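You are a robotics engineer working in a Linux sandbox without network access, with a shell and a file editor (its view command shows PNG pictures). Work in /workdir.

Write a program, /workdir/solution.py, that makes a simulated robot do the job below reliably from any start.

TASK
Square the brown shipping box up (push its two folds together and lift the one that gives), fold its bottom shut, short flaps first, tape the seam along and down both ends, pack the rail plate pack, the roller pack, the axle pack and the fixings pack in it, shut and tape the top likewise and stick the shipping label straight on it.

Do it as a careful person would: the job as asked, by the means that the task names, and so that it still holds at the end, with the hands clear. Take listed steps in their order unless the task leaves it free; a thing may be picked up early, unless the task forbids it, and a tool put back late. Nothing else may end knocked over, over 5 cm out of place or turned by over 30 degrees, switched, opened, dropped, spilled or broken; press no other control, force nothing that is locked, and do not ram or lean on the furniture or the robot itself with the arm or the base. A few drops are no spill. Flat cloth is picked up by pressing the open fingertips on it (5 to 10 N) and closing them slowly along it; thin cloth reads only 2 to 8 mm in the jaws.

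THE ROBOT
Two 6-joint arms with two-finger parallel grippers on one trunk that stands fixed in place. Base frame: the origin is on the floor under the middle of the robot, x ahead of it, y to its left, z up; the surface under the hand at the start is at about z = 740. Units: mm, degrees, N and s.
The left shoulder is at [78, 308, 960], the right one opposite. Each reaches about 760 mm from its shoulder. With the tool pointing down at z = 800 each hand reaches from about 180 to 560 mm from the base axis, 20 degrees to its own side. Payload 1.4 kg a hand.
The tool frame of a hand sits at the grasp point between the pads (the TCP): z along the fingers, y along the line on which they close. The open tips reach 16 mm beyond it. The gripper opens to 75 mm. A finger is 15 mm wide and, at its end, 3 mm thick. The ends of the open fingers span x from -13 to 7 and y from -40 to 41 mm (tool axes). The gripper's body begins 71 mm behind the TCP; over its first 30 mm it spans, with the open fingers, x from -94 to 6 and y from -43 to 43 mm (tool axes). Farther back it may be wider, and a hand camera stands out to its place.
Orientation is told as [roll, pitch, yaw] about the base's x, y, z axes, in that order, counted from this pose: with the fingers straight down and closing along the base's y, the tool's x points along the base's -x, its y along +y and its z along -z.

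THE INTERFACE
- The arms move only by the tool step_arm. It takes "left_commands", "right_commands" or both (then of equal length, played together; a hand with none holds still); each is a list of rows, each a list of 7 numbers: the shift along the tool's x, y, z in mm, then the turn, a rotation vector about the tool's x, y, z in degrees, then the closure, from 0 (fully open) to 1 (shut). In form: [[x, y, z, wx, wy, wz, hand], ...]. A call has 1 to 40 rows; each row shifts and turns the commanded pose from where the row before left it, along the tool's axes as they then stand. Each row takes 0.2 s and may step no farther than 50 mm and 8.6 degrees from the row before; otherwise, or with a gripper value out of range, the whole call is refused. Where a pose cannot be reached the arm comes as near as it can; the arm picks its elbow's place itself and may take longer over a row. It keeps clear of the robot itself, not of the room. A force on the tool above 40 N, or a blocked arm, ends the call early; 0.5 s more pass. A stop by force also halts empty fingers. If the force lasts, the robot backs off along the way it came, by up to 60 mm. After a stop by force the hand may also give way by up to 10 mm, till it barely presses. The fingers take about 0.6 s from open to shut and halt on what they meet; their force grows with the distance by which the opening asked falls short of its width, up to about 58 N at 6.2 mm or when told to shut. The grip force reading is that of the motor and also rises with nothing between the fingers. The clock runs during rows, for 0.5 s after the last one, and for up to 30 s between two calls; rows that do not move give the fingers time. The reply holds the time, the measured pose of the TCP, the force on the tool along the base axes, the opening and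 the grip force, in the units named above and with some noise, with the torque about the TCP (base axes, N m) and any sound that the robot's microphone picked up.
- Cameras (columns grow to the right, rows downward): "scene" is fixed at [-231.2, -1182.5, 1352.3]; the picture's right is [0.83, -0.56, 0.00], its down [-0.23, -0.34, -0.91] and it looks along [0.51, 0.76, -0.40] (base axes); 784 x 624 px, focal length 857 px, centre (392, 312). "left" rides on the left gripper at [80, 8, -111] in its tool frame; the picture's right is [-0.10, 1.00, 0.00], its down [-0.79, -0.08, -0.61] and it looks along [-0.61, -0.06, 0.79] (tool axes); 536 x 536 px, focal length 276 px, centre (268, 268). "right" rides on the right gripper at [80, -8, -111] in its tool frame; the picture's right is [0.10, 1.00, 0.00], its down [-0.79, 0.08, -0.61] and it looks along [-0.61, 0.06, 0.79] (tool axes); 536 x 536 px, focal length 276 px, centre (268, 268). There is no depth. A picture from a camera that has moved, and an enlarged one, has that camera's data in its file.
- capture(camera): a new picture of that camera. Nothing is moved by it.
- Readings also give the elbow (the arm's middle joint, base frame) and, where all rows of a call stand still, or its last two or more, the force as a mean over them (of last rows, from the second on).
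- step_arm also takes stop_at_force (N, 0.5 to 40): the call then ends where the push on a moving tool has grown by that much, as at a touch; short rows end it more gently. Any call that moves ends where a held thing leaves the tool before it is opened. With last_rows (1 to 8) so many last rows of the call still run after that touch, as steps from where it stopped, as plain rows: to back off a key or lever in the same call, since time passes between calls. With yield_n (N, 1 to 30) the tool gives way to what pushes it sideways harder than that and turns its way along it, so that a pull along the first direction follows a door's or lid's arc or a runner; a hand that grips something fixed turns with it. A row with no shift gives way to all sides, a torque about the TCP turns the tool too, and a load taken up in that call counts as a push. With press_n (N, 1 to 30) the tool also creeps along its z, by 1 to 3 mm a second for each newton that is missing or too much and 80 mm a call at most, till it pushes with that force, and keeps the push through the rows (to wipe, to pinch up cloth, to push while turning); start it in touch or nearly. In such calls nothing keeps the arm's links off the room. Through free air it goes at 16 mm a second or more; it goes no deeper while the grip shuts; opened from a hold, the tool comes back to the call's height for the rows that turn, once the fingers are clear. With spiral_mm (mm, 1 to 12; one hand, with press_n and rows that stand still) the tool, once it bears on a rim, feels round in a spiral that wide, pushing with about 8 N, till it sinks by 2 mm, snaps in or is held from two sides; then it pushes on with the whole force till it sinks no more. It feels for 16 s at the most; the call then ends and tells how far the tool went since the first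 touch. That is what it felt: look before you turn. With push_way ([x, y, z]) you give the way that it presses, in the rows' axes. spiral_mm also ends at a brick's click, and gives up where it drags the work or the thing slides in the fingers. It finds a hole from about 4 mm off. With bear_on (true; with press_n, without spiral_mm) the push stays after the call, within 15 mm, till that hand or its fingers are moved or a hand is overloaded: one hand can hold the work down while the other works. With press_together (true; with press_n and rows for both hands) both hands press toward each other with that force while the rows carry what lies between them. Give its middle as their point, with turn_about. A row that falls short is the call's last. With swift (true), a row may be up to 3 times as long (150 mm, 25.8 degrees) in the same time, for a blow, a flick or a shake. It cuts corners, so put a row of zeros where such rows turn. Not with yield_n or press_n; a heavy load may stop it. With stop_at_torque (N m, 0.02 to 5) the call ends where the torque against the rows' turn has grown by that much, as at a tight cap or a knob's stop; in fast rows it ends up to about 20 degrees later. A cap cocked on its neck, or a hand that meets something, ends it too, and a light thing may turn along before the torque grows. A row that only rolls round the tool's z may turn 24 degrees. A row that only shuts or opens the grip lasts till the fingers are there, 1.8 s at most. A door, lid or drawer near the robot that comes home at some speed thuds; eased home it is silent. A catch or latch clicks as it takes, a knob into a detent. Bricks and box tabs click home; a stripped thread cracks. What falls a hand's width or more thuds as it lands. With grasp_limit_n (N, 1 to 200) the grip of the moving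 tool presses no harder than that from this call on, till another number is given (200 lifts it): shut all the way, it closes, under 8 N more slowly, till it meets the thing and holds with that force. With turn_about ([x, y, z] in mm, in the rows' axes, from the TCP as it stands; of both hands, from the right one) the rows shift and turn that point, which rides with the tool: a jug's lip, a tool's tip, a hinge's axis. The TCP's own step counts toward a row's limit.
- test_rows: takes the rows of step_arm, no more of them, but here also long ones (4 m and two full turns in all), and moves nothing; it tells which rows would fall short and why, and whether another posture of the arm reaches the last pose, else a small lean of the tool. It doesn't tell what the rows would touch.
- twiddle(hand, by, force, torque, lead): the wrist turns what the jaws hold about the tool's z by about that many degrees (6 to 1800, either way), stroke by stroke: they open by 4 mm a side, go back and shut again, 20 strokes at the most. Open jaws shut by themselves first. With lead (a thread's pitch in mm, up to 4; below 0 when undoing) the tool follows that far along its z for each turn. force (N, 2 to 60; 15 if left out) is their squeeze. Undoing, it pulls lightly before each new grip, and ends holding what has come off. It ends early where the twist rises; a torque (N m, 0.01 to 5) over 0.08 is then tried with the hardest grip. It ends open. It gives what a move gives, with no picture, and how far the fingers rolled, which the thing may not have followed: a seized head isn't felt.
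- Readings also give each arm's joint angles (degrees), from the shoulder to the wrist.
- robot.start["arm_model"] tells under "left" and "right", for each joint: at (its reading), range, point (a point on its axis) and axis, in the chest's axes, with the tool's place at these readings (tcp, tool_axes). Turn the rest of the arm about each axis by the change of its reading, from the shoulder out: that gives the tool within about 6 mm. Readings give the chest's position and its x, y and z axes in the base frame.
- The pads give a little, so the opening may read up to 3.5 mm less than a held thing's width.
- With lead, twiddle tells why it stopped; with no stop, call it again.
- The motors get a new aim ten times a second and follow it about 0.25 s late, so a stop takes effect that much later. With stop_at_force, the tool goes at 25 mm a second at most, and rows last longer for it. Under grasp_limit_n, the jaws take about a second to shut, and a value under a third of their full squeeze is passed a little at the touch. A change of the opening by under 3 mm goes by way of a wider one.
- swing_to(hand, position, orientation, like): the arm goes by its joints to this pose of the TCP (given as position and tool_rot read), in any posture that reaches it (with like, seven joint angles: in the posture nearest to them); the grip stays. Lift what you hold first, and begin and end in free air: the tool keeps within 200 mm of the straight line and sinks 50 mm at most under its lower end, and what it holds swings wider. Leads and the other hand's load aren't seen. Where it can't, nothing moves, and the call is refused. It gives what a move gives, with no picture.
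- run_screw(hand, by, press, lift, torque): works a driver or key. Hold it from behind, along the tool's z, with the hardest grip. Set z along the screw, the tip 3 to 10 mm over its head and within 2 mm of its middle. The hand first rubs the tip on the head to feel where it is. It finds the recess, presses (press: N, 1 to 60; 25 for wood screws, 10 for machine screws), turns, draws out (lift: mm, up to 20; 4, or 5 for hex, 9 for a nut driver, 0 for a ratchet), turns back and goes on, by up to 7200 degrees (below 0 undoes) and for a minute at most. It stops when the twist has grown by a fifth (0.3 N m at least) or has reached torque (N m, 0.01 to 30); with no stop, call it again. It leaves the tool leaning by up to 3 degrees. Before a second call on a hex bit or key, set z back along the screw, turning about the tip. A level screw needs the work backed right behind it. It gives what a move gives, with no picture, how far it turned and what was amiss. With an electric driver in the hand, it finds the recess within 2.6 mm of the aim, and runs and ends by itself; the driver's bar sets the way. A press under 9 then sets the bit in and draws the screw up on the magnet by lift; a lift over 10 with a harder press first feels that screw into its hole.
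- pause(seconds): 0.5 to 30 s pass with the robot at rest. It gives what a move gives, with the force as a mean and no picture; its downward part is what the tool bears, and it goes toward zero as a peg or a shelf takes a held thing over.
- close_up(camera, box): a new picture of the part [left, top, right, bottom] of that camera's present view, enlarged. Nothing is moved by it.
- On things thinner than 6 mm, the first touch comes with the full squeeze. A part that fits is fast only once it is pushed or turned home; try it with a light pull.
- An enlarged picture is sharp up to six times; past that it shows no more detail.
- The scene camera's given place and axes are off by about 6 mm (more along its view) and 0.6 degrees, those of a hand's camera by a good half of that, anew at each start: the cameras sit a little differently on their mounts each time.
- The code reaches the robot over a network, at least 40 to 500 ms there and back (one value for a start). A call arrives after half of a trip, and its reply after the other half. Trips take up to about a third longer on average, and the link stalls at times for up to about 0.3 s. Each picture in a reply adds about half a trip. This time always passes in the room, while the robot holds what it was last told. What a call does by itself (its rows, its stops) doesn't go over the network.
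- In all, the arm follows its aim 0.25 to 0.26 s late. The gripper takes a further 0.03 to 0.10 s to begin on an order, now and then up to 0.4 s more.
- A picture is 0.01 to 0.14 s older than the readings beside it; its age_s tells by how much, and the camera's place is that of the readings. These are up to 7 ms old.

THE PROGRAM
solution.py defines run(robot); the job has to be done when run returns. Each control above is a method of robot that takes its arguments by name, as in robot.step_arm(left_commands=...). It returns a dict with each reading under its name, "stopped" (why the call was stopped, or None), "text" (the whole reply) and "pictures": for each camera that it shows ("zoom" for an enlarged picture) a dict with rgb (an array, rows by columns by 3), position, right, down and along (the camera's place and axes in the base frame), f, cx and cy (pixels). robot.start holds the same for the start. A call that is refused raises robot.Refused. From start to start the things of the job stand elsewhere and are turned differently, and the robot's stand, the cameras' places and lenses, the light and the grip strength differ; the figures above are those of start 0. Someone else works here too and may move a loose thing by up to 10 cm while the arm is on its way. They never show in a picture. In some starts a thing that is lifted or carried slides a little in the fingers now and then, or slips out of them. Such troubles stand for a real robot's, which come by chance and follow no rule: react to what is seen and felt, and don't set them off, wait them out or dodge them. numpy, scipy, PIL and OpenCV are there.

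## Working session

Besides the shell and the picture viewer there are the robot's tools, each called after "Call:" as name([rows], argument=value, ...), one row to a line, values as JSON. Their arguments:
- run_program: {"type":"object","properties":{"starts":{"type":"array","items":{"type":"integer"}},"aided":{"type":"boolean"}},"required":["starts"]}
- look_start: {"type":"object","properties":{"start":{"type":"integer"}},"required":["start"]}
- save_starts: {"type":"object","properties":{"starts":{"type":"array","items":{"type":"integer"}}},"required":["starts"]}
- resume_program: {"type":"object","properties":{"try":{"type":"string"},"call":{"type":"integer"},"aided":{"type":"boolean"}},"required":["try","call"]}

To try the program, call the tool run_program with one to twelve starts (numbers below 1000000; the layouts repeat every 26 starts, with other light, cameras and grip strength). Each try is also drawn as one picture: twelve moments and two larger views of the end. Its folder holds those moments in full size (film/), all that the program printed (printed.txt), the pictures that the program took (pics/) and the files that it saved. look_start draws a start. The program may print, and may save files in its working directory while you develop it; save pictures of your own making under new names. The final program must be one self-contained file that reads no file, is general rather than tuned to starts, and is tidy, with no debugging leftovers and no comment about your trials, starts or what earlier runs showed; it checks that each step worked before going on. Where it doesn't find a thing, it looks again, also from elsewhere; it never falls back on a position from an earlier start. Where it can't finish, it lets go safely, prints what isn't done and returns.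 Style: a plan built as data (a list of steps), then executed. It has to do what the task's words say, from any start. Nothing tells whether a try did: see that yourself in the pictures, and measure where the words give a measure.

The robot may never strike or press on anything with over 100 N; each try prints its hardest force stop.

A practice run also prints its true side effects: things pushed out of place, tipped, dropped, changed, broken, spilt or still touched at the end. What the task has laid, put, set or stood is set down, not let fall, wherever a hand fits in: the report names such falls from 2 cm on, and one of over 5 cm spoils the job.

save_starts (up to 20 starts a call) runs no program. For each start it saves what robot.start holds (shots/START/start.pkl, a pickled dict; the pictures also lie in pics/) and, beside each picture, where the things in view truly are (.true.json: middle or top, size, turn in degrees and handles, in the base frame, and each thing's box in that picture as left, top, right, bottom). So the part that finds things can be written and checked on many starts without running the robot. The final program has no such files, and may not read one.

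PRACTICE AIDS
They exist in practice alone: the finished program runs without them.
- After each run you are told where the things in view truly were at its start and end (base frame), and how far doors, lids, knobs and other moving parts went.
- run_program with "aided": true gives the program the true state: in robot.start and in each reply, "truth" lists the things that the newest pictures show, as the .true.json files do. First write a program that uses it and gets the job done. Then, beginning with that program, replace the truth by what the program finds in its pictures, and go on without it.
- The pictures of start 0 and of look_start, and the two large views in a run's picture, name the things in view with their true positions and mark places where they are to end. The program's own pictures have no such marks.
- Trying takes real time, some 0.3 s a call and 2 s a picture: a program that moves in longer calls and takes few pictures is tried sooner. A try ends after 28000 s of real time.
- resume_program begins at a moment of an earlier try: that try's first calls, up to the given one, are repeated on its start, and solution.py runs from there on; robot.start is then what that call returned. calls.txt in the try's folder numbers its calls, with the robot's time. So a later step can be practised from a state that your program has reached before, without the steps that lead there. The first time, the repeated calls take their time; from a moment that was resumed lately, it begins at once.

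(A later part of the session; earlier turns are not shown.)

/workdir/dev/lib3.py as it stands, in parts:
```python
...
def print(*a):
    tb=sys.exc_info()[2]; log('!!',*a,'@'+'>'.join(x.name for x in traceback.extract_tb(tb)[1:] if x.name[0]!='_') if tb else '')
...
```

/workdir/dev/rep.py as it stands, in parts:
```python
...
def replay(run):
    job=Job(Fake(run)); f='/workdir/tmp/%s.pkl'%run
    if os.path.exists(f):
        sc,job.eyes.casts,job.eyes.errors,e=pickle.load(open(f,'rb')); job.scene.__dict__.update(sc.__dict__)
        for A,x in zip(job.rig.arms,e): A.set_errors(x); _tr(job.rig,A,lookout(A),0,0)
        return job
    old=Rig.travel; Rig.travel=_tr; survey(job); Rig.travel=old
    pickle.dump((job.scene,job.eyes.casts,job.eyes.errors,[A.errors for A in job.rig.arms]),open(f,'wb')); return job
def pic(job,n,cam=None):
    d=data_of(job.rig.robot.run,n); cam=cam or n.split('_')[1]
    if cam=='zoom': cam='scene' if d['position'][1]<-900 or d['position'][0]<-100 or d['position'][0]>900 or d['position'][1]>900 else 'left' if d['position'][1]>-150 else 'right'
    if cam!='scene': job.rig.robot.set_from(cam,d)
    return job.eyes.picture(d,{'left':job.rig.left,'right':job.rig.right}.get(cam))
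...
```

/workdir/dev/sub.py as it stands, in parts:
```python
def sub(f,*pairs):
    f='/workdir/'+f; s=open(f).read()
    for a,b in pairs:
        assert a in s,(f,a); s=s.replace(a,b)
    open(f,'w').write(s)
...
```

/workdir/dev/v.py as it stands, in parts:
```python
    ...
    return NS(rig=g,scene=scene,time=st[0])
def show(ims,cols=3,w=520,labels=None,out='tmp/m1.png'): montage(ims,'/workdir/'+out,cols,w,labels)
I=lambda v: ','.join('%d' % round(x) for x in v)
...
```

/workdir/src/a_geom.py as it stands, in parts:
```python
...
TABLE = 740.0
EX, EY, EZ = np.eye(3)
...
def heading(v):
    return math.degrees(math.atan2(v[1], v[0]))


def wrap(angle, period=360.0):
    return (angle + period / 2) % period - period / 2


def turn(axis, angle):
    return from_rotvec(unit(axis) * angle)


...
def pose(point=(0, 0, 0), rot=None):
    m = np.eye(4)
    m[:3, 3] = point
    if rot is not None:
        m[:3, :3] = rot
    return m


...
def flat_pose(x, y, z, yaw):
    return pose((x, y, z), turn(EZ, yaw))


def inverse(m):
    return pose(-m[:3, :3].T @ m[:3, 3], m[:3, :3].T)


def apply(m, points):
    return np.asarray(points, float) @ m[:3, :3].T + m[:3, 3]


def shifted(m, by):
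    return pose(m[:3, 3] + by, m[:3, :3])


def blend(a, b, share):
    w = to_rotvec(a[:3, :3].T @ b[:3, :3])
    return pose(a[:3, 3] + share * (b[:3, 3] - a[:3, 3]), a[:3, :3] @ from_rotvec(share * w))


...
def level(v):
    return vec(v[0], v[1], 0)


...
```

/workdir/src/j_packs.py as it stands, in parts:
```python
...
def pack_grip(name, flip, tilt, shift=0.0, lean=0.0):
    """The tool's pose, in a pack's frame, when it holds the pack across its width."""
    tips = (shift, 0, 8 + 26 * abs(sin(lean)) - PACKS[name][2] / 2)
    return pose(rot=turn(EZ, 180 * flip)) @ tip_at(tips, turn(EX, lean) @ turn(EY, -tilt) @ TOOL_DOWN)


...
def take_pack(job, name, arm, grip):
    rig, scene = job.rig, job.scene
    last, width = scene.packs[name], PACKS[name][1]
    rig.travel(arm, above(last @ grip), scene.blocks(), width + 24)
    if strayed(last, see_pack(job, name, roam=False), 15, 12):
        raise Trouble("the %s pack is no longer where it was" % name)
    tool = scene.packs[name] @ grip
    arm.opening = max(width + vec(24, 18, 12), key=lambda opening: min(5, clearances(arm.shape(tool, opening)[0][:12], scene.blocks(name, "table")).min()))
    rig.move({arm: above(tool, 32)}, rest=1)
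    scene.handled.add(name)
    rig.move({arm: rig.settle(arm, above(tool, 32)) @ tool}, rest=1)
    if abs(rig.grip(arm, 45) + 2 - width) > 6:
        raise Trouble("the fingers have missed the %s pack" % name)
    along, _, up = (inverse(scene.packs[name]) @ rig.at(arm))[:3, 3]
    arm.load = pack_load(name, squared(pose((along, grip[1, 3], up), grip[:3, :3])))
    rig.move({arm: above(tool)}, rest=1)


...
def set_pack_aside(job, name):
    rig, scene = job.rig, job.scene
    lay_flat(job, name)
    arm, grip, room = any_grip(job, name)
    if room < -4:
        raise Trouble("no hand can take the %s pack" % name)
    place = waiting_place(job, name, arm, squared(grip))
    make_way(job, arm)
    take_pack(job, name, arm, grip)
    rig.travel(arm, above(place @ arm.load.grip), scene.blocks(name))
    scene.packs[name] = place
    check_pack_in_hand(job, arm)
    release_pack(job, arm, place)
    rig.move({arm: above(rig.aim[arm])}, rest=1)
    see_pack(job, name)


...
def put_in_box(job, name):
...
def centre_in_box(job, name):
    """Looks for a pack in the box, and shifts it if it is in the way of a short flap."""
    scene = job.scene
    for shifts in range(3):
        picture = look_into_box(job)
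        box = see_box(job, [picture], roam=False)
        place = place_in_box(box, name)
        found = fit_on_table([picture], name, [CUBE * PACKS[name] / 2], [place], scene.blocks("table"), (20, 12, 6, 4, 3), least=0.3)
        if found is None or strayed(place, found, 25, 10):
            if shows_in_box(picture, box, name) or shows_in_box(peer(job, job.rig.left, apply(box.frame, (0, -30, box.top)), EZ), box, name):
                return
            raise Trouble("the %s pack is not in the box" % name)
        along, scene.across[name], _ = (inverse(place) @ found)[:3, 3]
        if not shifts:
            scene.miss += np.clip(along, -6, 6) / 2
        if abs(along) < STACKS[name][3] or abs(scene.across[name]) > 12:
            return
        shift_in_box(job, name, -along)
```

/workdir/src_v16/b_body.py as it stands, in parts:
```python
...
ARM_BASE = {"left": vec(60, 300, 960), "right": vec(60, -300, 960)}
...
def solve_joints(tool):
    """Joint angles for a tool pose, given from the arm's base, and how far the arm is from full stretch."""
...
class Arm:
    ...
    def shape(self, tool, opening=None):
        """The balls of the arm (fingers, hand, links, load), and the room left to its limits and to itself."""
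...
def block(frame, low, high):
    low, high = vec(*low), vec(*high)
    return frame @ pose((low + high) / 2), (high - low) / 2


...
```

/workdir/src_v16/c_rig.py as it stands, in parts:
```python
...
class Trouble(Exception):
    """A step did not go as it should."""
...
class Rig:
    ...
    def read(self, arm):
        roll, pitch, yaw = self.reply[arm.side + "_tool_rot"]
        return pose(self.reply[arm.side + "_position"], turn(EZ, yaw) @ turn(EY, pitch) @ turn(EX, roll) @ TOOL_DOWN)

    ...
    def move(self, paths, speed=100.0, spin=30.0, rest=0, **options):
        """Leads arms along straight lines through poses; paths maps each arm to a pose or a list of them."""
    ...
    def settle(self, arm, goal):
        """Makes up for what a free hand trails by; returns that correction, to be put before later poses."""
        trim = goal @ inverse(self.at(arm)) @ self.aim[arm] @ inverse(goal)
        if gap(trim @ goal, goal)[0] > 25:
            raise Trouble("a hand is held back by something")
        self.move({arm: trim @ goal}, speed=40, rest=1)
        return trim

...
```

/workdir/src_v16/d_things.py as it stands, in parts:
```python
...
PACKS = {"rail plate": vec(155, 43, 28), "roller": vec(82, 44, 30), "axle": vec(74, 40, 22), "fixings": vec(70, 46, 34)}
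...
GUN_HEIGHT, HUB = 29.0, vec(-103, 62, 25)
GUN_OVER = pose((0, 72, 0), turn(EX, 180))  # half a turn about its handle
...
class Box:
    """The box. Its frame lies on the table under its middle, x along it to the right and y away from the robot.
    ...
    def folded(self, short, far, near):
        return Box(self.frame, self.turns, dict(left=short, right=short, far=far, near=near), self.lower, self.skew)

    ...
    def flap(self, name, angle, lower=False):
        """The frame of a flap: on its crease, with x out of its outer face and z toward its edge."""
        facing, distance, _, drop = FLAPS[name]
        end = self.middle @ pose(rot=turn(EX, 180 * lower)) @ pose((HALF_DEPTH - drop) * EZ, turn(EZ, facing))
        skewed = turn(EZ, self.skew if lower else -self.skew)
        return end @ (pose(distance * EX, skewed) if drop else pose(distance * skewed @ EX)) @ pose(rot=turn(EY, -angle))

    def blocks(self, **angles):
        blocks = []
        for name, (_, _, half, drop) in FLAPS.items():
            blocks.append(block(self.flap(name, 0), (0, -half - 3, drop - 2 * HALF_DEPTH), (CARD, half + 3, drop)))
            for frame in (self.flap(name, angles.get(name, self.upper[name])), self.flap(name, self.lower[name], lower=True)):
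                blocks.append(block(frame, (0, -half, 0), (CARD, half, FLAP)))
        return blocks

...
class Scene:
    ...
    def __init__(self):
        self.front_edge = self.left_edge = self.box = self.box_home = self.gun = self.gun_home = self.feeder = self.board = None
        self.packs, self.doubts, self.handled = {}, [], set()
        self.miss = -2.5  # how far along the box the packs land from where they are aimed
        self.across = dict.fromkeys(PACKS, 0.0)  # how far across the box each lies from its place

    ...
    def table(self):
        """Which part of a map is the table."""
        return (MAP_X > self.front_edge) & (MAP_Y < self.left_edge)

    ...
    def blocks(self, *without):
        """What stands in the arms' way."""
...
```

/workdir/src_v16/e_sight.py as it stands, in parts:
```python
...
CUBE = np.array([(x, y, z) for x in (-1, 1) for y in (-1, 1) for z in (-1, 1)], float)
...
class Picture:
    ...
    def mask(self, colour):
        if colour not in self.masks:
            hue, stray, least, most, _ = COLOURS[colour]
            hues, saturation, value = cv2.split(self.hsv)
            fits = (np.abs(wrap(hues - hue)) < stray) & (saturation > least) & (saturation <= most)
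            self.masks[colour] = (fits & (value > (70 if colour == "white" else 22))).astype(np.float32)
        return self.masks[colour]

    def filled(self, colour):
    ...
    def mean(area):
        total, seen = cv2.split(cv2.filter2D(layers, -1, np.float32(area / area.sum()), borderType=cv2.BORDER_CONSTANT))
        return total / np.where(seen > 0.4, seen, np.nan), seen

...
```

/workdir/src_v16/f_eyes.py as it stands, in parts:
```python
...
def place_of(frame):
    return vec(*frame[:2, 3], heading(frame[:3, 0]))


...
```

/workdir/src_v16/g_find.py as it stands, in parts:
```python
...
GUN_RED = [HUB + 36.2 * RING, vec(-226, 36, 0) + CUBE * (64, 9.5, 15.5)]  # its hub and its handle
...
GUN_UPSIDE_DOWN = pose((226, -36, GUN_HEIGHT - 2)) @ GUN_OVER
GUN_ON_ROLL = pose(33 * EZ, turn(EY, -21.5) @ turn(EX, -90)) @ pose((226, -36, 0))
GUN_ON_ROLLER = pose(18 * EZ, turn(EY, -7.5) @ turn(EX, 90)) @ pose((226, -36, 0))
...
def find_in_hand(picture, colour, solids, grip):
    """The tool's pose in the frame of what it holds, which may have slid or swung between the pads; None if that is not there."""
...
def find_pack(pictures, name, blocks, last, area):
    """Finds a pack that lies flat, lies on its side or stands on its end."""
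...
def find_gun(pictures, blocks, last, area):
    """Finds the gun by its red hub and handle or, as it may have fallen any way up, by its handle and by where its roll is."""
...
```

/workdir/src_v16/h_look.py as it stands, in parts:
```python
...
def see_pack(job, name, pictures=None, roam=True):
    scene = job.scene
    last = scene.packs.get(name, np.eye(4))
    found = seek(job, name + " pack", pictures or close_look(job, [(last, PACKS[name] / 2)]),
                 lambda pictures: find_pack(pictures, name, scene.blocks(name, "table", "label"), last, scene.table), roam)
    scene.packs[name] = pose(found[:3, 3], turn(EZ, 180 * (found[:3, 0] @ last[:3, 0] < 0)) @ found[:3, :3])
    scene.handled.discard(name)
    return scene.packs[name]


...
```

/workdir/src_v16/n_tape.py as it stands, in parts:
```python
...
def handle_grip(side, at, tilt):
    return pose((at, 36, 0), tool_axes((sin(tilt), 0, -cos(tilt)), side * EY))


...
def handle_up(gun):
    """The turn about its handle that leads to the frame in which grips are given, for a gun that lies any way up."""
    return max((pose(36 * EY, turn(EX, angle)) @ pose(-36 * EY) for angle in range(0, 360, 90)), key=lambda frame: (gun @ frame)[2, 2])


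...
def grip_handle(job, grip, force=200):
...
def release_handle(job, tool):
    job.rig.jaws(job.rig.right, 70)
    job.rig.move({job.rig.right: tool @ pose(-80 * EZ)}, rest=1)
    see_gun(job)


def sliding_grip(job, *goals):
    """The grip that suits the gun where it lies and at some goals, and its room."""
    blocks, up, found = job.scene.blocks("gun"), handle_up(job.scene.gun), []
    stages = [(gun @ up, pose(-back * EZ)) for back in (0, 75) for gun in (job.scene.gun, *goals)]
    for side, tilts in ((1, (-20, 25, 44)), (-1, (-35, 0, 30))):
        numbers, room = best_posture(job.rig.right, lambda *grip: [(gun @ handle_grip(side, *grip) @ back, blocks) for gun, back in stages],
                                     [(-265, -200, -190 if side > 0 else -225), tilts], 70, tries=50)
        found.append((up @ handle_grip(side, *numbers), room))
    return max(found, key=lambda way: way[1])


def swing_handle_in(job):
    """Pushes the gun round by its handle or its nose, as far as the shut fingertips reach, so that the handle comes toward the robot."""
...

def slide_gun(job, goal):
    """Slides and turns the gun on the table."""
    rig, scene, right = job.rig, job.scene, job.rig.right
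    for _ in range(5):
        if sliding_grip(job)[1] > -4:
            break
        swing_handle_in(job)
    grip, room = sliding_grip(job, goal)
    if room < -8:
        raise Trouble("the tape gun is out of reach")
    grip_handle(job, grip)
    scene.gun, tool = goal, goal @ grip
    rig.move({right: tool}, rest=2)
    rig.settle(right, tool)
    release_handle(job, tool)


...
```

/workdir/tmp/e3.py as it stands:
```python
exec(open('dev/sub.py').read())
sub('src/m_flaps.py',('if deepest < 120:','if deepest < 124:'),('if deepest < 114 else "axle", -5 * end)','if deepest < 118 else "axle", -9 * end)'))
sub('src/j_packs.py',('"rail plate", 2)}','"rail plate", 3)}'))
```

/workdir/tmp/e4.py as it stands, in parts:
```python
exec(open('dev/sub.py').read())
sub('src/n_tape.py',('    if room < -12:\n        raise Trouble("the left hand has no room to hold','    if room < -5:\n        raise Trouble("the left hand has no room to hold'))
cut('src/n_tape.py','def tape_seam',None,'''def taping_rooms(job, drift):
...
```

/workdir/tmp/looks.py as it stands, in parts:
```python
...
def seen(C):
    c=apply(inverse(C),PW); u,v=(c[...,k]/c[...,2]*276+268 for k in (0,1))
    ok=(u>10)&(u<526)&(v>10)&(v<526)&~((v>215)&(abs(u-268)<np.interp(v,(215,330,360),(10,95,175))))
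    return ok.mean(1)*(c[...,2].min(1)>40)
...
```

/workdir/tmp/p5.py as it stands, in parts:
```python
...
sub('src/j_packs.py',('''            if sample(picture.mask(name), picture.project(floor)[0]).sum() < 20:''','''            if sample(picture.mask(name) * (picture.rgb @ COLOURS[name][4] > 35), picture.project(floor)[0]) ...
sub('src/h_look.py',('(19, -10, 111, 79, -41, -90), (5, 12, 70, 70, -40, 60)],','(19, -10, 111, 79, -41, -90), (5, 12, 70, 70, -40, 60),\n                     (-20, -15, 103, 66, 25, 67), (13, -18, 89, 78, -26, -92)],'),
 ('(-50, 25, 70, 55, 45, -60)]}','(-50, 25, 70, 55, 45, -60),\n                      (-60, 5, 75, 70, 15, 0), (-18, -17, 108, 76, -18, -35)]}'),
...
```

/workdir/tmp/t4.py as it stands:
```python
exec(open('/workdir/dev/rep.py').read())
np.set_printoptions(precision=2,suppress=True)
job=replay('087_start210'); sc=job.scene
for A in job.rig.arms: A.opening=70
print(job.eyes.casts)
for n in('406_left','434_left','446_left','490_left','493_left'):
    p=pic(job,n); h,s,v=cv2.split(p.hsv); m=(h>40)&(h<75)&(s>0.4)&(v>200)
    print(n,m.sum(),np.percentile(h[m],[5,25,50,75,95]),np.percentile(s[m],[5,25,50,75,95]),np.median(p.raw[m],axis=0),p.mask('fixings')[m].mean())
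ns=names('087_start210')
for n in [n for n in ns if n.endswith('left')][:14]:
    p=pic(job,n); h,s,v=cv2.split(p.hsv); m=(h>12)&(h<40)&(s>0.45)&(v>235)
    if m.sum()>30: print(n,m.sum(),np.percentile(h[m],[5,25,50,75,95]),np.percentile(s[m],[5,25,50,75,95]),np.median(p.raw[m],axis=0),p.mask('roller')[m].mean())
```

```bash
cd /workdir; sed -i 's/(v>200)/(p.raw[...,0]>200)/; s/(v>235)/(p.raw[...,0]>245)/' tmp/t4.py; python3 tmp/t4.py; sed -n 60,110p src/f_eyes.py; sed -n 18,22p src/b_body.py
```

```text
{'scene': array([1.1, 1.1, 1.1], dtype=float32), 'left': array([1.54, 1.56, 1.62], dtype=float32), 'right': array([0.96, 0.94, 0.92], dtype=float32)}
406_left 4827 [57.49 58.68 58.81 58.89 59.04] [0.43 0.53 0.55 0.57 0.59] [255. 255. 119.] 0.002278848
434_left 8499 [43.6  44.28 47.45 58.56 58.98] [0.53 0.63 0.72 0.73 0.77] [237. 204.  64.] 0.6536063
446_left 1522 [46.26 48.92 57.36 58.65 58.91] [0.43 0.51 0.56 0.67 0.69] [254. 250. 114.] 0.39881736
490_left 1450 [48.57 53.03 57.98 58.63 58.92] [0.42 0.5  0.54 0.65 0.67] [254. 251. 120.] 0.27172413
493_left 906 [57.87 58.45 58.64 58.79 58.98] [0.41 0.46 0.5  0.54 0.59] [254. 254. 127.] 0.0
000_left 93 [28.44 30.39 31.19 31.8  32.54] [0.59 0.62 0.65 0.67 0.69] [253. 174.  89.] 0.021505376
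007_left 285 [13.35 33.69 37.96 39.2  39.83] [0.45 0.47 0.48 0.49 0.54] [255. 215. 143.] 0.05964912
012_left 190 [26.97 27.2  27.39 27.58 28.61] [0.57 0.6  0.61 0.61 0.62] [248. 168. 101.] 0.9157895
015_left 36 [19.46 22.29 25.24 28.02 28.76] [0.45 0.46 0.47 0.5  0.54] [255.  198.  156.5] 0.7222222
020_left 123 [12.54 14.64 31.66 36.99 39.62] [0.46 0.47 0.48 0.5  0.55] [255. 197. 142.] 0.10569106
022_left 265 [33.95 36.66 37.59 38.63 39.44] [0.49 0.52 0.57 0.6  0.63] [255. 202. 110.] 0.0
025_left 618 [31.79 35.58 36.56 37.08 38.33] [0.51 0.6  0.64 0.65 0.67] [254. 193.  94.] 0.0
077_left 6615 [29.97 30.42 30.73 36.88 39.46] [0.65 0.7  0.71 0.71 0.73] [255. 169.  78.] 0.0069538928
090_left 364 [23.31 25.23 28.99 38.11 39.73] [0.54 0.58 0.63 0.71 0.71] [253.  178.  101.5] 0.36263737
095_left 229 [37.15 38.2  39.04 39.52 39.91] [0.51 0.56 0.59 0.61 0.64] [255. 202. 102.] 0.0
                half = view.size / 2 * max(0.25, *((high - low + 2 * margin * view.focal / depth.mean()) / view.size))
                middle = np.clip((low + high) / 2, half, view.size - half)
                pictures.append(self.shoot(arm, (*(middle - half), *(middle + half)) if half[0] < 0.4 * view.size[0] else None))
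        return pictures


def flat_shape(numbers):
    """The panels of the flat box's upper layer."""
    frame, out = flat_pose(*numbers[:2], TABLE, numbers[2]), HALF_DEPTH + FLAP
    panels = [(-120.7, 50, -48, 48), (50, 290, -48, 48), (-117, 47, -out, out), (53, 286.3, -out, out)]
    return apply(frame, [[(u, v, ramp(u, (-120, 50), (7, 13.5))) for u in panel[:2] for v in panel[2:]] for panel in panels])


def place_of(frame):
    return vec(*frame[:2, 3], heading(frame[:3, 0]))


def spot_flat(pictures):
    view = top_view(pictures, lambda picture: picture.mask("card"), 11)
    return match(view, [(-120, -135, 290, 135)], [(-160, -175, 330, 175)], range(-150, -29, 4))


def calibrate(eyes, pictures, blocks=()):
    """Finds the errors of the arms and cameras, and the flat box, from many pictures of it."""

    def shape(numbers):
        for arm, errors in zip(eyes.rig.arms, (numbers[3:21], numbers[21:39])):
            arm.set_errors(errors)
        eyes.errors = numbers[39:]
        for picture in pictures:
            eyes.locate(picture)
        return flat_shape(numbers)

    guess = (*place_of(spot_flat(pictures)), *USUAL_ERRORS, *USUAL_ERRORS, *np.zeros(6))
    spread = (30, 30, 6, *ARM_ERRORS, *ARM_ERRORS, *CAMERA_ERRORS)
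    numbers, borne, _ = fit(pictures, "card", shape, guess, spread, (70, 50, 35, 24, 14, 8, 5, 3, 3), blocks, lone=False, play=False)
    eyes.rig.aim = {arm: arm.true_pose(command) for arm, command in eyes.rig.command.items()}
    if borne < 0.7:
        return None
    flat = flat_pose(*numbers[:2], TABLE, numbers[2])
    card = apply(flat, [(u, v, 11) for u in range(-100, 280, 20) for v in range(-120, 121, 20)])
    for name in eyes.casts:
        own = [picture for picture in pictures if camera_name(picture.arm) == name]
        colours = np.vstack([picture.colours(card) for picture in own])
        if len(colours) > 20:
            eyes.casts[name] *= np.median(colours, axis=0) / CARD_COLOUR
        for picture in own:
            picture.balance(eyes.casts[name])
    return flat



# An arm is a set of balls: x, y, z in the tool frame, and radius.
FINGER_BALLS = np.array([(3, 1, 13, 3), (-6, 1, 13, 3), (2, 2, -5, 5), (-22, 2, -5, 5), (0, 6, -25, 8),
                         (-42, 5, -25, 8), (-3, 13, -46, 11), (-48, 13, -46, 11), (-86, 4, -46, 9)], float)
HAND_BALLS = np.array([(-44, 0, -90, 35), (-44, 0, -128, 33), (-44, 0, -166, 37), (-20, 35, -66, 16),
```

```bash
cd /workdir; cat > tmp/p.py <<'E'
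exec(open('dev/sub.py').read())
sub('src/e_sight.py',
('''            fits = (np.abs(wrap(hues - hue)) < stray) & (saturation > least) & (saturation <= most)
            self.masks[colour] = (fits & (value > (70 if colour == "white" else 22))).astype(np.float32)
        return self.masks[colour]
''','''            glare = (self.raw[..., 0] > 246) & (colour in PACKS)  # overexposed, the bright packs look paler and yellower
            fits = (np.abs(wrap(hues - hue - 7 * glare)) < stray + 7 * glare) & (saturation > least - 0.03 * glare) & (saturation <= most)
            self.masks[colour] = fits & (value > (70 if colour == "white" else 22))
        return self.masks[colour].astype(np.float32)
'''))
sub('src/h_look.py',
('''    last = scene.packs.get(name, np.eye(4))
''','''    last = scene.packs.get(name, np.eye(4))
    scene.handled.add(name)
'''))
sub('src/j_packs.py',
('''    """Looks for a pack in the box, and shifts it if it is in the way of a short flap."""
    scene = job.scene
''','''    """Looks for a pack in the box, fetches it if it has turned up elsewhere, and shifts it if it is in the way of a short flap."""
    scene = job.scene
    put_in_box(job, name)
'''),
('''            raise Trouble("the %s pack is not in the box" % name)
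''','''            scene.packs[name] = place
            scene.handled.add(name)
            raise Trouble("the %s pack is not in the box" % name)
'''))
sub('src/n_tape.py',
('''    blocks, up, found = job.scene.blocks("gun"), handle_up(job.scene.gun), []
    stages = [(gun @ up, pose(-back * EZ)) for back in (0, 75) for gun in (job.scene.gun, *goals)]
''','''    now, blocks, up, found = job.scene.gun, job.scene.blocks("gun"), handle_up(job.scene.gun), []
    head = [block(now, (-182, 8, -48), (0, 115, 48))] if abs(now[2, 2]) < 0.5 else []  # on edge, its plate and roll would keep the jaws apart
    stages = [(gun @ up, pose(-back * EZ), blocks + head * (gun is now)) for back in (0, 75) for gun in (now, *goals)]
'''),
('''[(gun @ handle_grip(side, *grip) @ back, blocks) for gun, back in stages]''','''[(gun @ handle_grip(side, *grip) @ back, near) for gun, back, near in stages]'''))
E
python3 tmp/p.py; sed -i 's/scene\.handled/scene.unsure/g; s/self\.handled/self.unsure/g' src/*.py; grep -n "handled\|\.unsure" src/*.py; sed -n '/^class Scene/,$p' src/d_things.py; sed -n '/^def posture_room/,/^def first_with_room/p' src/*.py | head -60
cat > tmp/t3.py <<'E'
exec(open('/workdir/dev/rep.py').read())
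job=replay('087_start231'); sc=job.scene
np.set_printoptions(precision=2,suppress=True)
for A in job.rig.arms: A.opening=70
ps=[pic(job,n) for n in('360_left','361_right','359_scene')]
g=find_gun(ps,[],sc.gun,sc.table)
sc.packs.clear(); sc.box=Box(flat_pose(420,-20,TABLE,-90),1).folded(90,90,90)
lane=flat_pose(*ARM_BASE["right"][:2], TABLE, -30)
rng=np.random.default_rng(1)
for k in range(16):
    sc.gun=g if k==0 else flat_pose(rng.uniform(330,480),rng.uniform(-660,-400),TABLE,rng.uniform(-180,180))@(GUN_ON_ROLL if k%2 else GUN_ON_ROLLER)
    rest, tilt, edge = (GUN_ON_ROLL, 40, 25) if sc.gun[2, 1] < 0 else (GUN_ON_ROLLER, -48, -27)
    goal=lane @ pose(420 * EX, turn(EX, tilt)) @ pose(edge * EY) @ rest
    r0=sliding_grip(job)[1]; G,r=sliding_grip(job,goal); G=inverse(handle_up(sc.gun))@G
    print(k,apply(sc.gun,(-226,36,0)).round(),round(heading(sc.gun[:3,0])),'room',round(r0,1),round(r,1),'at',round(G[0,3]),'side',round(G[1,1]),'tilt',round(np.degrees(np.arcsin(G[0,2]))))
E
python3 tmp/t3.py
```

```text
src/d_things.py:89:    Doubts are other states in which the box may have been left; handled packs have been gripped since they were last seen.
src/d_things.py:96:        self.packs, self.doubts, self.unsure = {}, [], set()
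src/h_look.py:72:    scene.unsure.add(name)
src/h_look.py:76:    scene.unsure.discard(name)
src/j_packs.py:56:    scene.unsure.add(name)
src/j_packs.py:110:    scene.unsure.add(name)
src/j_packs.py:284:            scene.unsure.add(name)
src/z_plan.py:54:        for name in scene.unsure & set(scene.packs):
class Scene:
    """Where the things were last seen or put.

    Doubts are other states in which the box may have been left; handled packs have been gripped since they were last seen.
    A pack's frame is its middle, with x along it; the gun's is its roller, with x toward the nose and y toward the blade;
    the feeder's lies under its label, with x along that; the instruction board's is the middle of its foot.
    """

    def __init__(self):
        self.front_edge = self.left_edge = self.box = self.box_home = self.gun = self.gun_home = self.feeder = self.board = None
        self.packs, self.doubts, self.unsure = {}, [], set()
        self.miss = -2.5  # how far along the box the packs land from where they are aimed
        self.across = dict.fromkeys(PACKS, 0.0)  # how far across the box each lies from its place

    @property
    def table(self):
        """Which part of a map is the table."""
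        return (MAP_X > self.front_edge) & (MAP_Y < self.left_edge)

    def fixtures(self):
        return [block(self.feeder, (-34, -60, 0), (86, 60, LABEL_HEIGHT)),
                block(self.board @ pose(rot=turn(EY, 27)), (-3, -215, -60), (170, 215, 305))]

    def blocks(self, *without):
        """What stands in the arms' way."""
        things = {"table": [TABLE_BLOCK], "fixtures": STAND_BLOCKS + self.fixtures(),
                  "label": [block(self.feeder, (*-LABEL / 2, 0), (*LABEL / 2, LABEL_HEIGHT + 1))],
                  **{name: [(frame, PACKS[name] / 2)] for name, frame in self.packs.items()}}
        if self.gun is not None:
            things["gun"] = [block(self.gun, (-160, -12, -GUN_HEIGHT), (12, 114, GUN_HEIGHT)), block(self.gun, (-290, 26, -16), (-160, 46, 16))]
        if self.box is not None:
            things["box"] = self.box.blocks()
        return [each for name, blocks in things.items() if name not in without for each in blocks]


def posture_room(arm, cases, opening, enough=-1e9):
    """The least room over cases of a tool pose, blocks and maybe the other arm's balls; the fingertips may touch."""
    least = 99.0
    for tool, blocks, *others in cases:
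        balls, spare = arm.shape(tool, opening)
        room = clearances(balls, blocks)
        least = min(least, 2 * spare, room[FINGER_COUNT:ARM_COUNT].min(), 2 * room[8:FINGER_COUNT].min() + 18, 4 * room[4:8].min() + 40,
                    *(between(balls, other) - 10 for other in others))
        if least < enough:
            break
    return least


def best_posture(arm, cases, spans, opening=0.0, tries=100):
    """Seeks the numbers whose cases leave an arm ample room; spans holds the least, the usual and the most of each."""
    chance, (low, usual, high) = np.random.default_rng(0), np.array(spans, float).T

    def merit(numbers, enough=-1e9):
        oddness = 4 * norm((numbers - usual) / (high - low))
        return min(30, posture_room(arm, cases(*numbers), opening, enough + oddness)) - oddness

    found = []
    for numbers in [usual] + sorted(chance.uniform(low, high, (tries, len(low))), key=lambda seed: -merit(seed, -40))[:2]:
        best = merit(numbers)
        for spread in np.linspace(0.16, 0.01, tries):
            trial = np.clip(numbers + (high - low) * chance.normal(0, spread, len(low)) * (chance.random(len(low)) < 0.6), low, high)
            gained = merit(trial, best)
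            if gained > best:
                numbers, best = trial, gained
        found.append((numbers, best))
    return max(found, key=lambda pair: pair[1])


def choose(arm, cases, spans, opening=0.0, tries=100):
    numbers, room = best_posture(arm, cases, spans, opening, tries)
    if room < -8:
        raise Trouble("the %s arm has no room for this" % arm.side)
    return numbers


class Rig:
    """Moves the arms. Poses given to it and by it are true ones; it turns them into what the motors read."""

    def __init__(self, robot):
        self.robot, self.reply = robot, robot.pause(seconds=0.5)
        self.left, self.right = self.arms = Arm("left"), Arm("right")
        self.command, self.aim, self.squeeze, self.adrift, self.chance = {}, {}, {}, set(), np.random.default_rng(0)
        for arm in self.arms:
            arm.opening = self.width(arm)
            self.squeeze[arm] = self.reply[arm.side + "_finger_force"] > 8
            self.take_over(arm)

    def other(self, arm):
        return self.right if arm is self.left else self.left

    def read(self, arm):
        roll, pitch, yaw = self.reply[arm.side + "_tool_rot"]
        return pose(self.reply[arm.side + "_position"], turn(EZ, yaw) @ turn(EY, pitch) @ turn(EX, roll) @ TOOL_DOWN)

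    def at(self, arm):
0 [ 335. -660.  773.] 59 room 27.3 8.2 at -232 side 1 tilt -8
1 [ 407. -413.  773.] -128 room 30.0 4.0 at -230 side 1 tilt -9
2 [ 472. -579.  758.] -28 room 27.3 24.9 at -248 side 1 tilt 31
3 [ 454. -554.  773.] 18 room 29.7 29.7 at -203 side 1 tilt 29
4 [ 334. -464.  758.] 14 room 27.2 24.9 at -248 side 1 tilt 31
5 [ 379. -455.  773.] -71 room 29.7 29.7 at -203 side 1 tilt 29
6 [ 398. -625.  758.] -35 room 27.3 24.9 at -248 side 1 tilt 31
7 [ 361. -592.  773.] 90 room 27.3 -20.1 at -196 side 1 tilt -17
8 [ 372. -534.  758.] 173 room 23.2 -48.0 at -225 side -1 tilt -25
9 [ 474. -472.  773.] 15 room 29.7 29.7 at -203 side 1 tilt 29
10 [ 372. -618.  758.] 169 room 15.8 -44.1 at -191 side 1 tilt -12
11 [ 407. -630.  773.] 44 room 30.0 27.0 at -235 side 1 tilt 6
12 [ 447. -501.  758.] 150 room 15.8 -46.1 at -256 side -1 tilt -29
13 [ 336. -523.  773.] -15 room 22.7 22.7 at -235 side 1 tilt 3
14 [ 339. -493.  758.] 127 room 26.5 -46.6 at -244 side -1 tilt -28
15 [ 419. -592.  773.] 122 room 24.2 -75.2 at -225 side -1 tilt -35
```

```bash
cd /workdir; sleep 2; cat > tmp/t4.py <<'E'
exec(open('/workdir/dev/rep.py').read())
np.set_printoptions(precision=1,suppress=True)
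job=replay('087_start210'); sc=job.scene
for A in job.rig.arms: A.opening=70
last=flat_pose(390,240,TABLE+17,50)
for ns in(('405_scene','406_left','407_right'),('445_scene','446_left','447_right','449_left'),('489_scene','490_left','491_right','493_left'),('493_left',)):
    ps=[pic(job,n) for n in ns]; f=find_pack(ps,'fixings',[],last,sc.table); print(ns,None if f is None else (place_of(f),f[2,2]))
job.rig.left.opening=44
for n in('434_left','478_left'):
    for t in(5,12,18):
        g0=pack_grip('fixings',0,t,5); g=find_in_hand(pic(job,n),'fixings',[CUBE*PACKS['fixings']/2],g0); print(n,t,None if g is None else (g[:3,3],np.degrees(np.arcsin(g[0,2])),np.degrees(np.arcsin(g0[0,2]))))
ims=[]
for n in('007_left','022_left','025_left','077_left','434_left','493_left'):
    p=pic(job,n); im=p.raw[...,::-1].copy(); im[p.mask('fixings')>0]=(255,0,255); im[p.mask('roller')>0]=(255,255,0); ims.append(im)
cv2.imwrite('tmp/m1.png',np.vstack([np.hstack(ims[:3]),np.hstack(ims[3:])]))
E
python3 tmp/t4.py
```

```text
('405_scene', '406_left', '407_right') None
('445_scene', '446_left', '447_right', '449_left') (array([405.1, 253. ,  63. ]), np.float64(1.0))
('489_scene', '490_left', '491_right', '493_left') (array([405.3, 253.8,  63.5]), np.float64(1.0))
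('493_left',) (array([404.7, 253.9,  63.3]), np.float64(1.0))
434_left 5 (array([12.5,  0.1,  6.1]), np.float64(4.464812005314654), np.float64(5.0))
434_left 12 (array([12.2,  0.1,  6.1]), np.float64(5.825313933269718), np.float64(12.000000000000002))
434_left 18 (array([11.7,  0.1,  6.4]), np.float64(7.831314814880932), np.float64(18.0))
478_left 5 (array([12.7,  0.2,  5.5]), np.float64(4.493686317619278), np.float64(5.0))
478_left 12 (array([12.4,  0.2,  5.6]), np.float64(5.863751035095242), np.float64(12.000000000000002))
478_left 18 (array([11.7,  0.2,  6.1]), np.float64(8.016647497947623), np.float64(18.0))
```

View /workdir/tmp/m1.png

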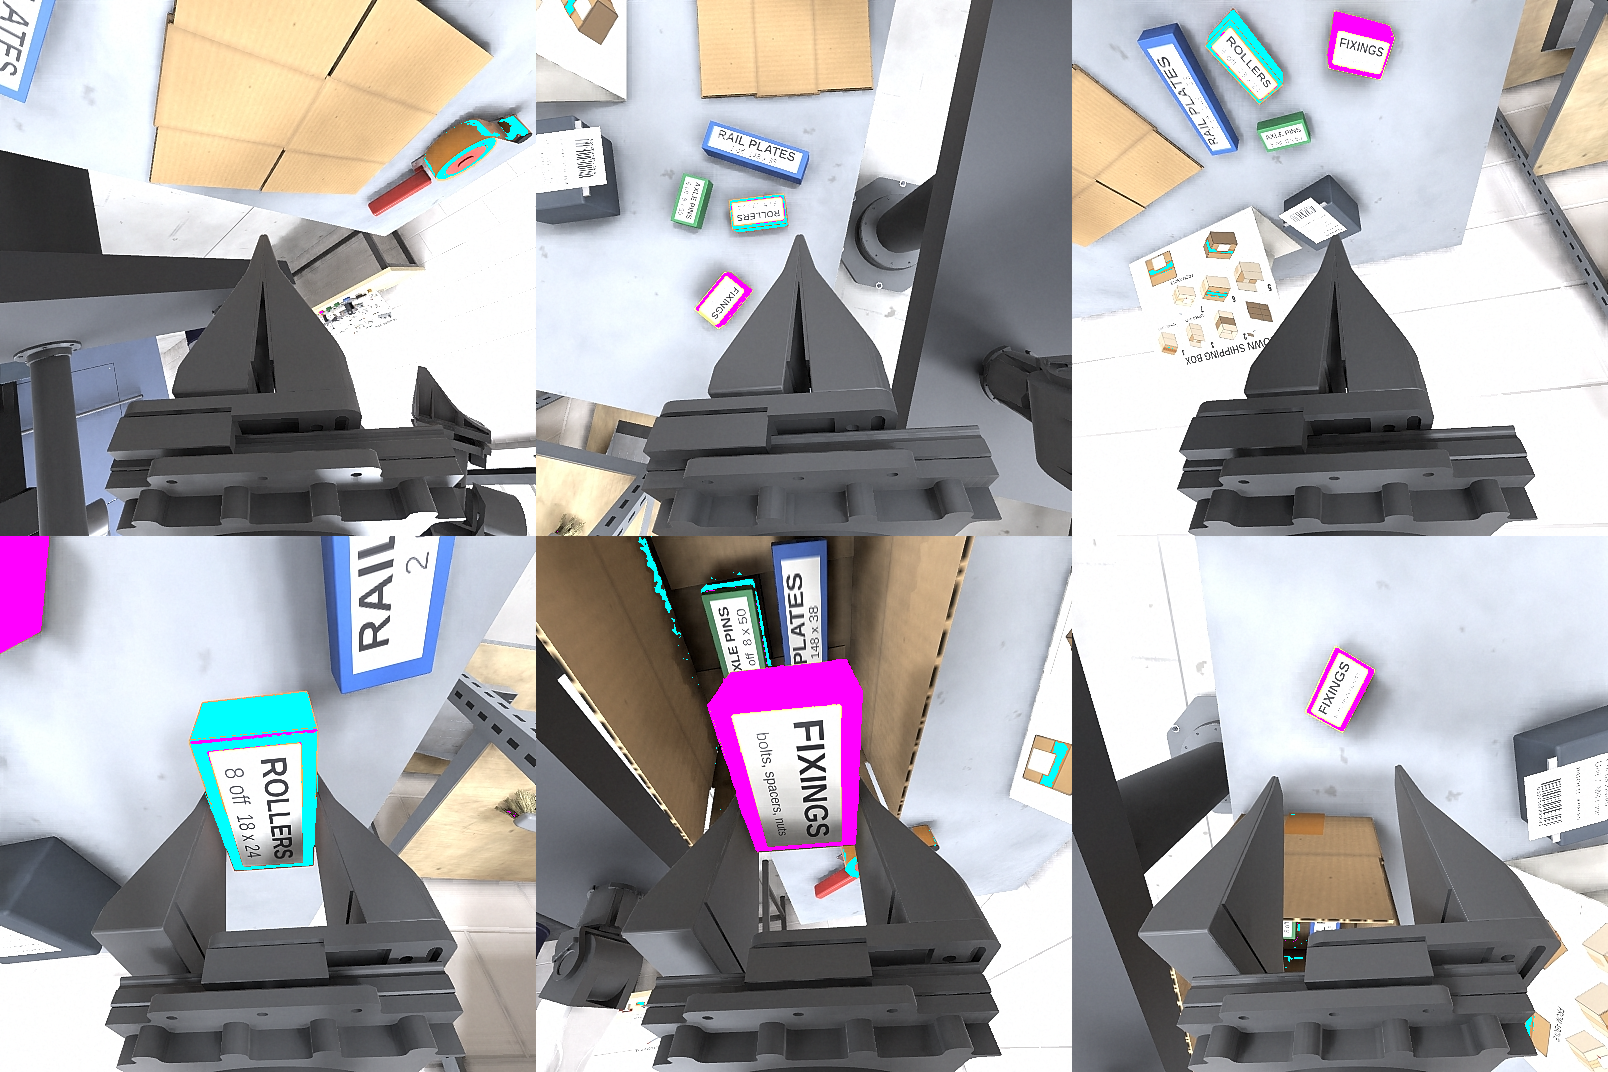

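```bash
cd /workdir; cat > tmp/p.py <<'E'
exec(open('dev/sub.py').read())
sub('src/d_things.py',('handled packs have been gripped since they were last seen.','unsure packs have been gripped or missed since they were last seen.'))
sub('src/n_tape.py',
('''def slide_gun(job, goal):
    """Slides and turns the gun on the table."""
    rig, scene, right = job.rig, job.scene, job.rig.right
    for _ in range(5):
        if sliding_grip(job)[1] > -4:
            break
        swing_handle_in(job)
    grip, room = sliding_grip(job, goal)
    if room < -8:
        raise Trouble("the tape gun is out of reach")
    grip_handle(job, grip)
    scene.gun, tool = goal, goal @ grip
    rig.move({right: tool}, rest=2)
    rig.settle(right, tool)
    release_handle(job, tool)
''','''def next_stop(job, goal):
    """The farthest pose on the way to a goal that the gun can be slid to with one grip, and that grip."""
    gun = job.scene.gun
    start, end = (apply(each, GUN_RED[1].mean(axis=0)) for each in (gun, goal))
    angle = wrap(heading(goal[:3, 0]) - heading(gun[:3, 0]))
    for stop in [goal] + [pose(start + share * level(end - start), turn(EZ, share * angle)) @ shifted(gun, -start) for share in (0.7, 0.5, 0.3)]:
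        grip, room = sliding_grip(job, stop)
        if room > (-8 if stop is goal else 0):
            return stop, grip
    raise Trouble("the tape gun is out of reach")


def slide_gun(job, goal):
    """Slides and turns the gun on the table."""
    rig, scene, right = job.rig, job.scene, job.rig.right
    for _ in range(5):
        if sliding_grip(job)[1] > -4:
            break
        swing_handle_in(job)
    for _ in range(4):
        stop, grip = next_stop(job, goal)
        grip_handle(job, grip)
        scene.gun, tool = stop, stop @ grip
        rig.move({right: tool}, rest=2)
        rig.settle(right, tool)
        release_handle(job, tool)
        if stop is goal:
            return
    raise Trouble("the tape gun cannot be turned far enough")
'''))
E
python3 tmp/p.py
cat > tmp/t3.py <<'E'
exec(open('/workdir/dev/rep.py').read())
job=replay('087_start231'); sc=job.scene
sc.packs.clear(); sc.box=Box(flat_pose(420,-20,TABLE,-90),1).folded(90,90,90)
lane=flat_pose(*ARM_BASE["right"][:2], TABLE, -30)
rng=np.random.default_rng(1)
for k in range(30):
    sc.gun=flat_pose(rng.uniform(330,520),rng.uniform(-660,-400),TABLE,rng.uniform(70,260))@(GUN_ON_ROLL,GUN_ON_ROLLER,GUN_UPSIDE_DOWN)[k%3]
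    if apply(sc.gun,HUB)[0]<290: continue
    rest, tilt, edge = (GUN_ON_ROLL, 40, 25) if sc.gun[2, 1] < 0 else (GUN_ON_ROLLER, -48, -27)
    goal=lane @ pose(420 * EX, turn(EX, tilt)) @ pose(edge * EY) @ rest if k%3<2 else lane @ flat_pose(585, 107, GUN_HEIGHT, 65) @ GUN_OVER
    out=[k%3,apply(sc.gun,(-226,36,0)).round()[:2],round(heading(sc.gun[:3,0]))]
    try:
        for _ in range(4):
            stop,G=next_stop(job,goal); a,b=sc.gun@G,stop@G
            js=np.array([solve_joints(inverse(job.rig.right.base)@blend(a,b,s))[0] for s in np.linspace(0,1,12)]) if 'blend' in globals() else None
            sp=min(job.rig.right.shape(blend(a,b,s))[1] for s in np.linspace(0,1,12))
            sc.gun=stop; out.append((round(heading(stop[:3,0])),round(sp)))
            if stop is goal: out.append('ok'); break
    except Trouble as e: out.append(str(e))
    print(out,flush=True)
E
grep -n "^def " src/a_geom.py | tr '\n' ' '; (mv tmp/087_start210.pkl tmp/old210.pkl; python3 dev/rep.py 087_start210) & timeout 100 python3 tmp/t3.py; wait
```

```text
23:def vec(*values): 27:def norm(v): 31:def unit(v): 35:def sin(angle): 39:def cos(angle): 43:def heading(v): 47:def wrap(angle, period=360.0): 51:def turn(axis, angle): 55:def from_rotvec(w): 59:def to_rotvec(rot): 63:def pose(point=(0, 0, 0), rot=None): 71:def small_pose(six): 75:def flat_pose(x, y, z, yaw): 79:def inverse(m): 83:def apply(m, points): 87:def shifted(m, by): 91:def blend(a, b, share): 96:def gap(a, b): 101:def strayed(a, b, distance, angle): 105:def tool_axes(along, closing): 112:def pointing(lean_x, lean_y, roll): 118:def level(v): 122:def ramp(value, at, gives): [0, array([ 427., -413.]), 97, (-44, 6), 'ok']
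[1, array([ 510., -579.]), 150, 'the tape gun is out of reach']
[2, array([ 487., -554.]), 174, (35, 14), 'ok']
[1, array([ 393., -455.]), 128, (52, 28), (-24, 26), 'ok']
[2, array([ 416., -625.]), 147, (35, 14), 'ok']
[1, array([ 383., -534.]), -104, (-24, 38), 'ok']
[2, array([ 513., -472.]), 173, (35, 14), 'ok']
[0, array([ 383., -618.]), -106, (-44, 42), 'ok']
[1, array([ 428., -630.]), -172, (-98, 6), (-24, 40), 'ok']
[2, array([ 478., -501.]), -116, (35, 25), 'ok']
[2, array([ 443., -592.]), -130, (35, 22), 'ok']
[0, array([ 427., -527.]), -147, (-44, 2), 'ok']
[2, array([ 480., -610.]), -138, (35, -37), 'ok']
[0, array([ 366., -639.]), -128, (-44, 27), 'ok']
[1, array([ 494., -432.]), 160, (-112, 17), (-24, 16), 'ok']
[0, array([ 467., -443.]), 124, (40, 11), (-44, 37), 'ok']
[2, array([ 513., -621.]), 162, (35, 6), 'ok']
[0, array([ 500., -550.]), -178, (-111, 10), (-44, 25), 'ok']
[2, array([ 487., -430.]), -165, (35, 17), 'ok']
[0, array([ 377., -460.]), 110, (33, 14), (-44, 38), 'ok']
[1, array([ 488., -644.]), -133, 'the tape gun is out of reach']
[2, array([ 361., -562.]), 130, (35, 17), 'ok']
087_start210 survey 44 s 299 MB {'rail plate': array([426.,  74.,  -5.]), 'roller': array([402., 164.,  19.]), 'axle': array([508., 169.,  87.]), 'fixings': array([424., 302.,  64.])}
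```

```bash
cd /workdir; cp -r src src_v17; cat src/[a-z]_*.py > solution.py; cp solution.py solution_final_v17.py; python3 -m pyflakes solution.py 2>/dev/null | head; grep -n "handled" dev/dry.py | head -3; (timeout 200 python3 dev/dry.py 3 | tail -4); free -m
```

```text
   pin 21 [-50.  76.  50. -33. -87.]
  3 put the roller pack in {'choose-l@plan_lowering': 4} 
   pin 28 [-43.  69.  46. -37. -89.]
3 sim 898 cpu 85 (392, -255, -63) (409, -289, -63) (335, -20, -92) (380, -160, -53) (400, -145, -53) (335, -20, -92) (395, -160, -53) (415, -145, -53) (380, -200, -62)
               total        used        free      shared  buff/cache   available
Mem:            3984         393        3345          13         507        3590
Swap:              0           0           0
```

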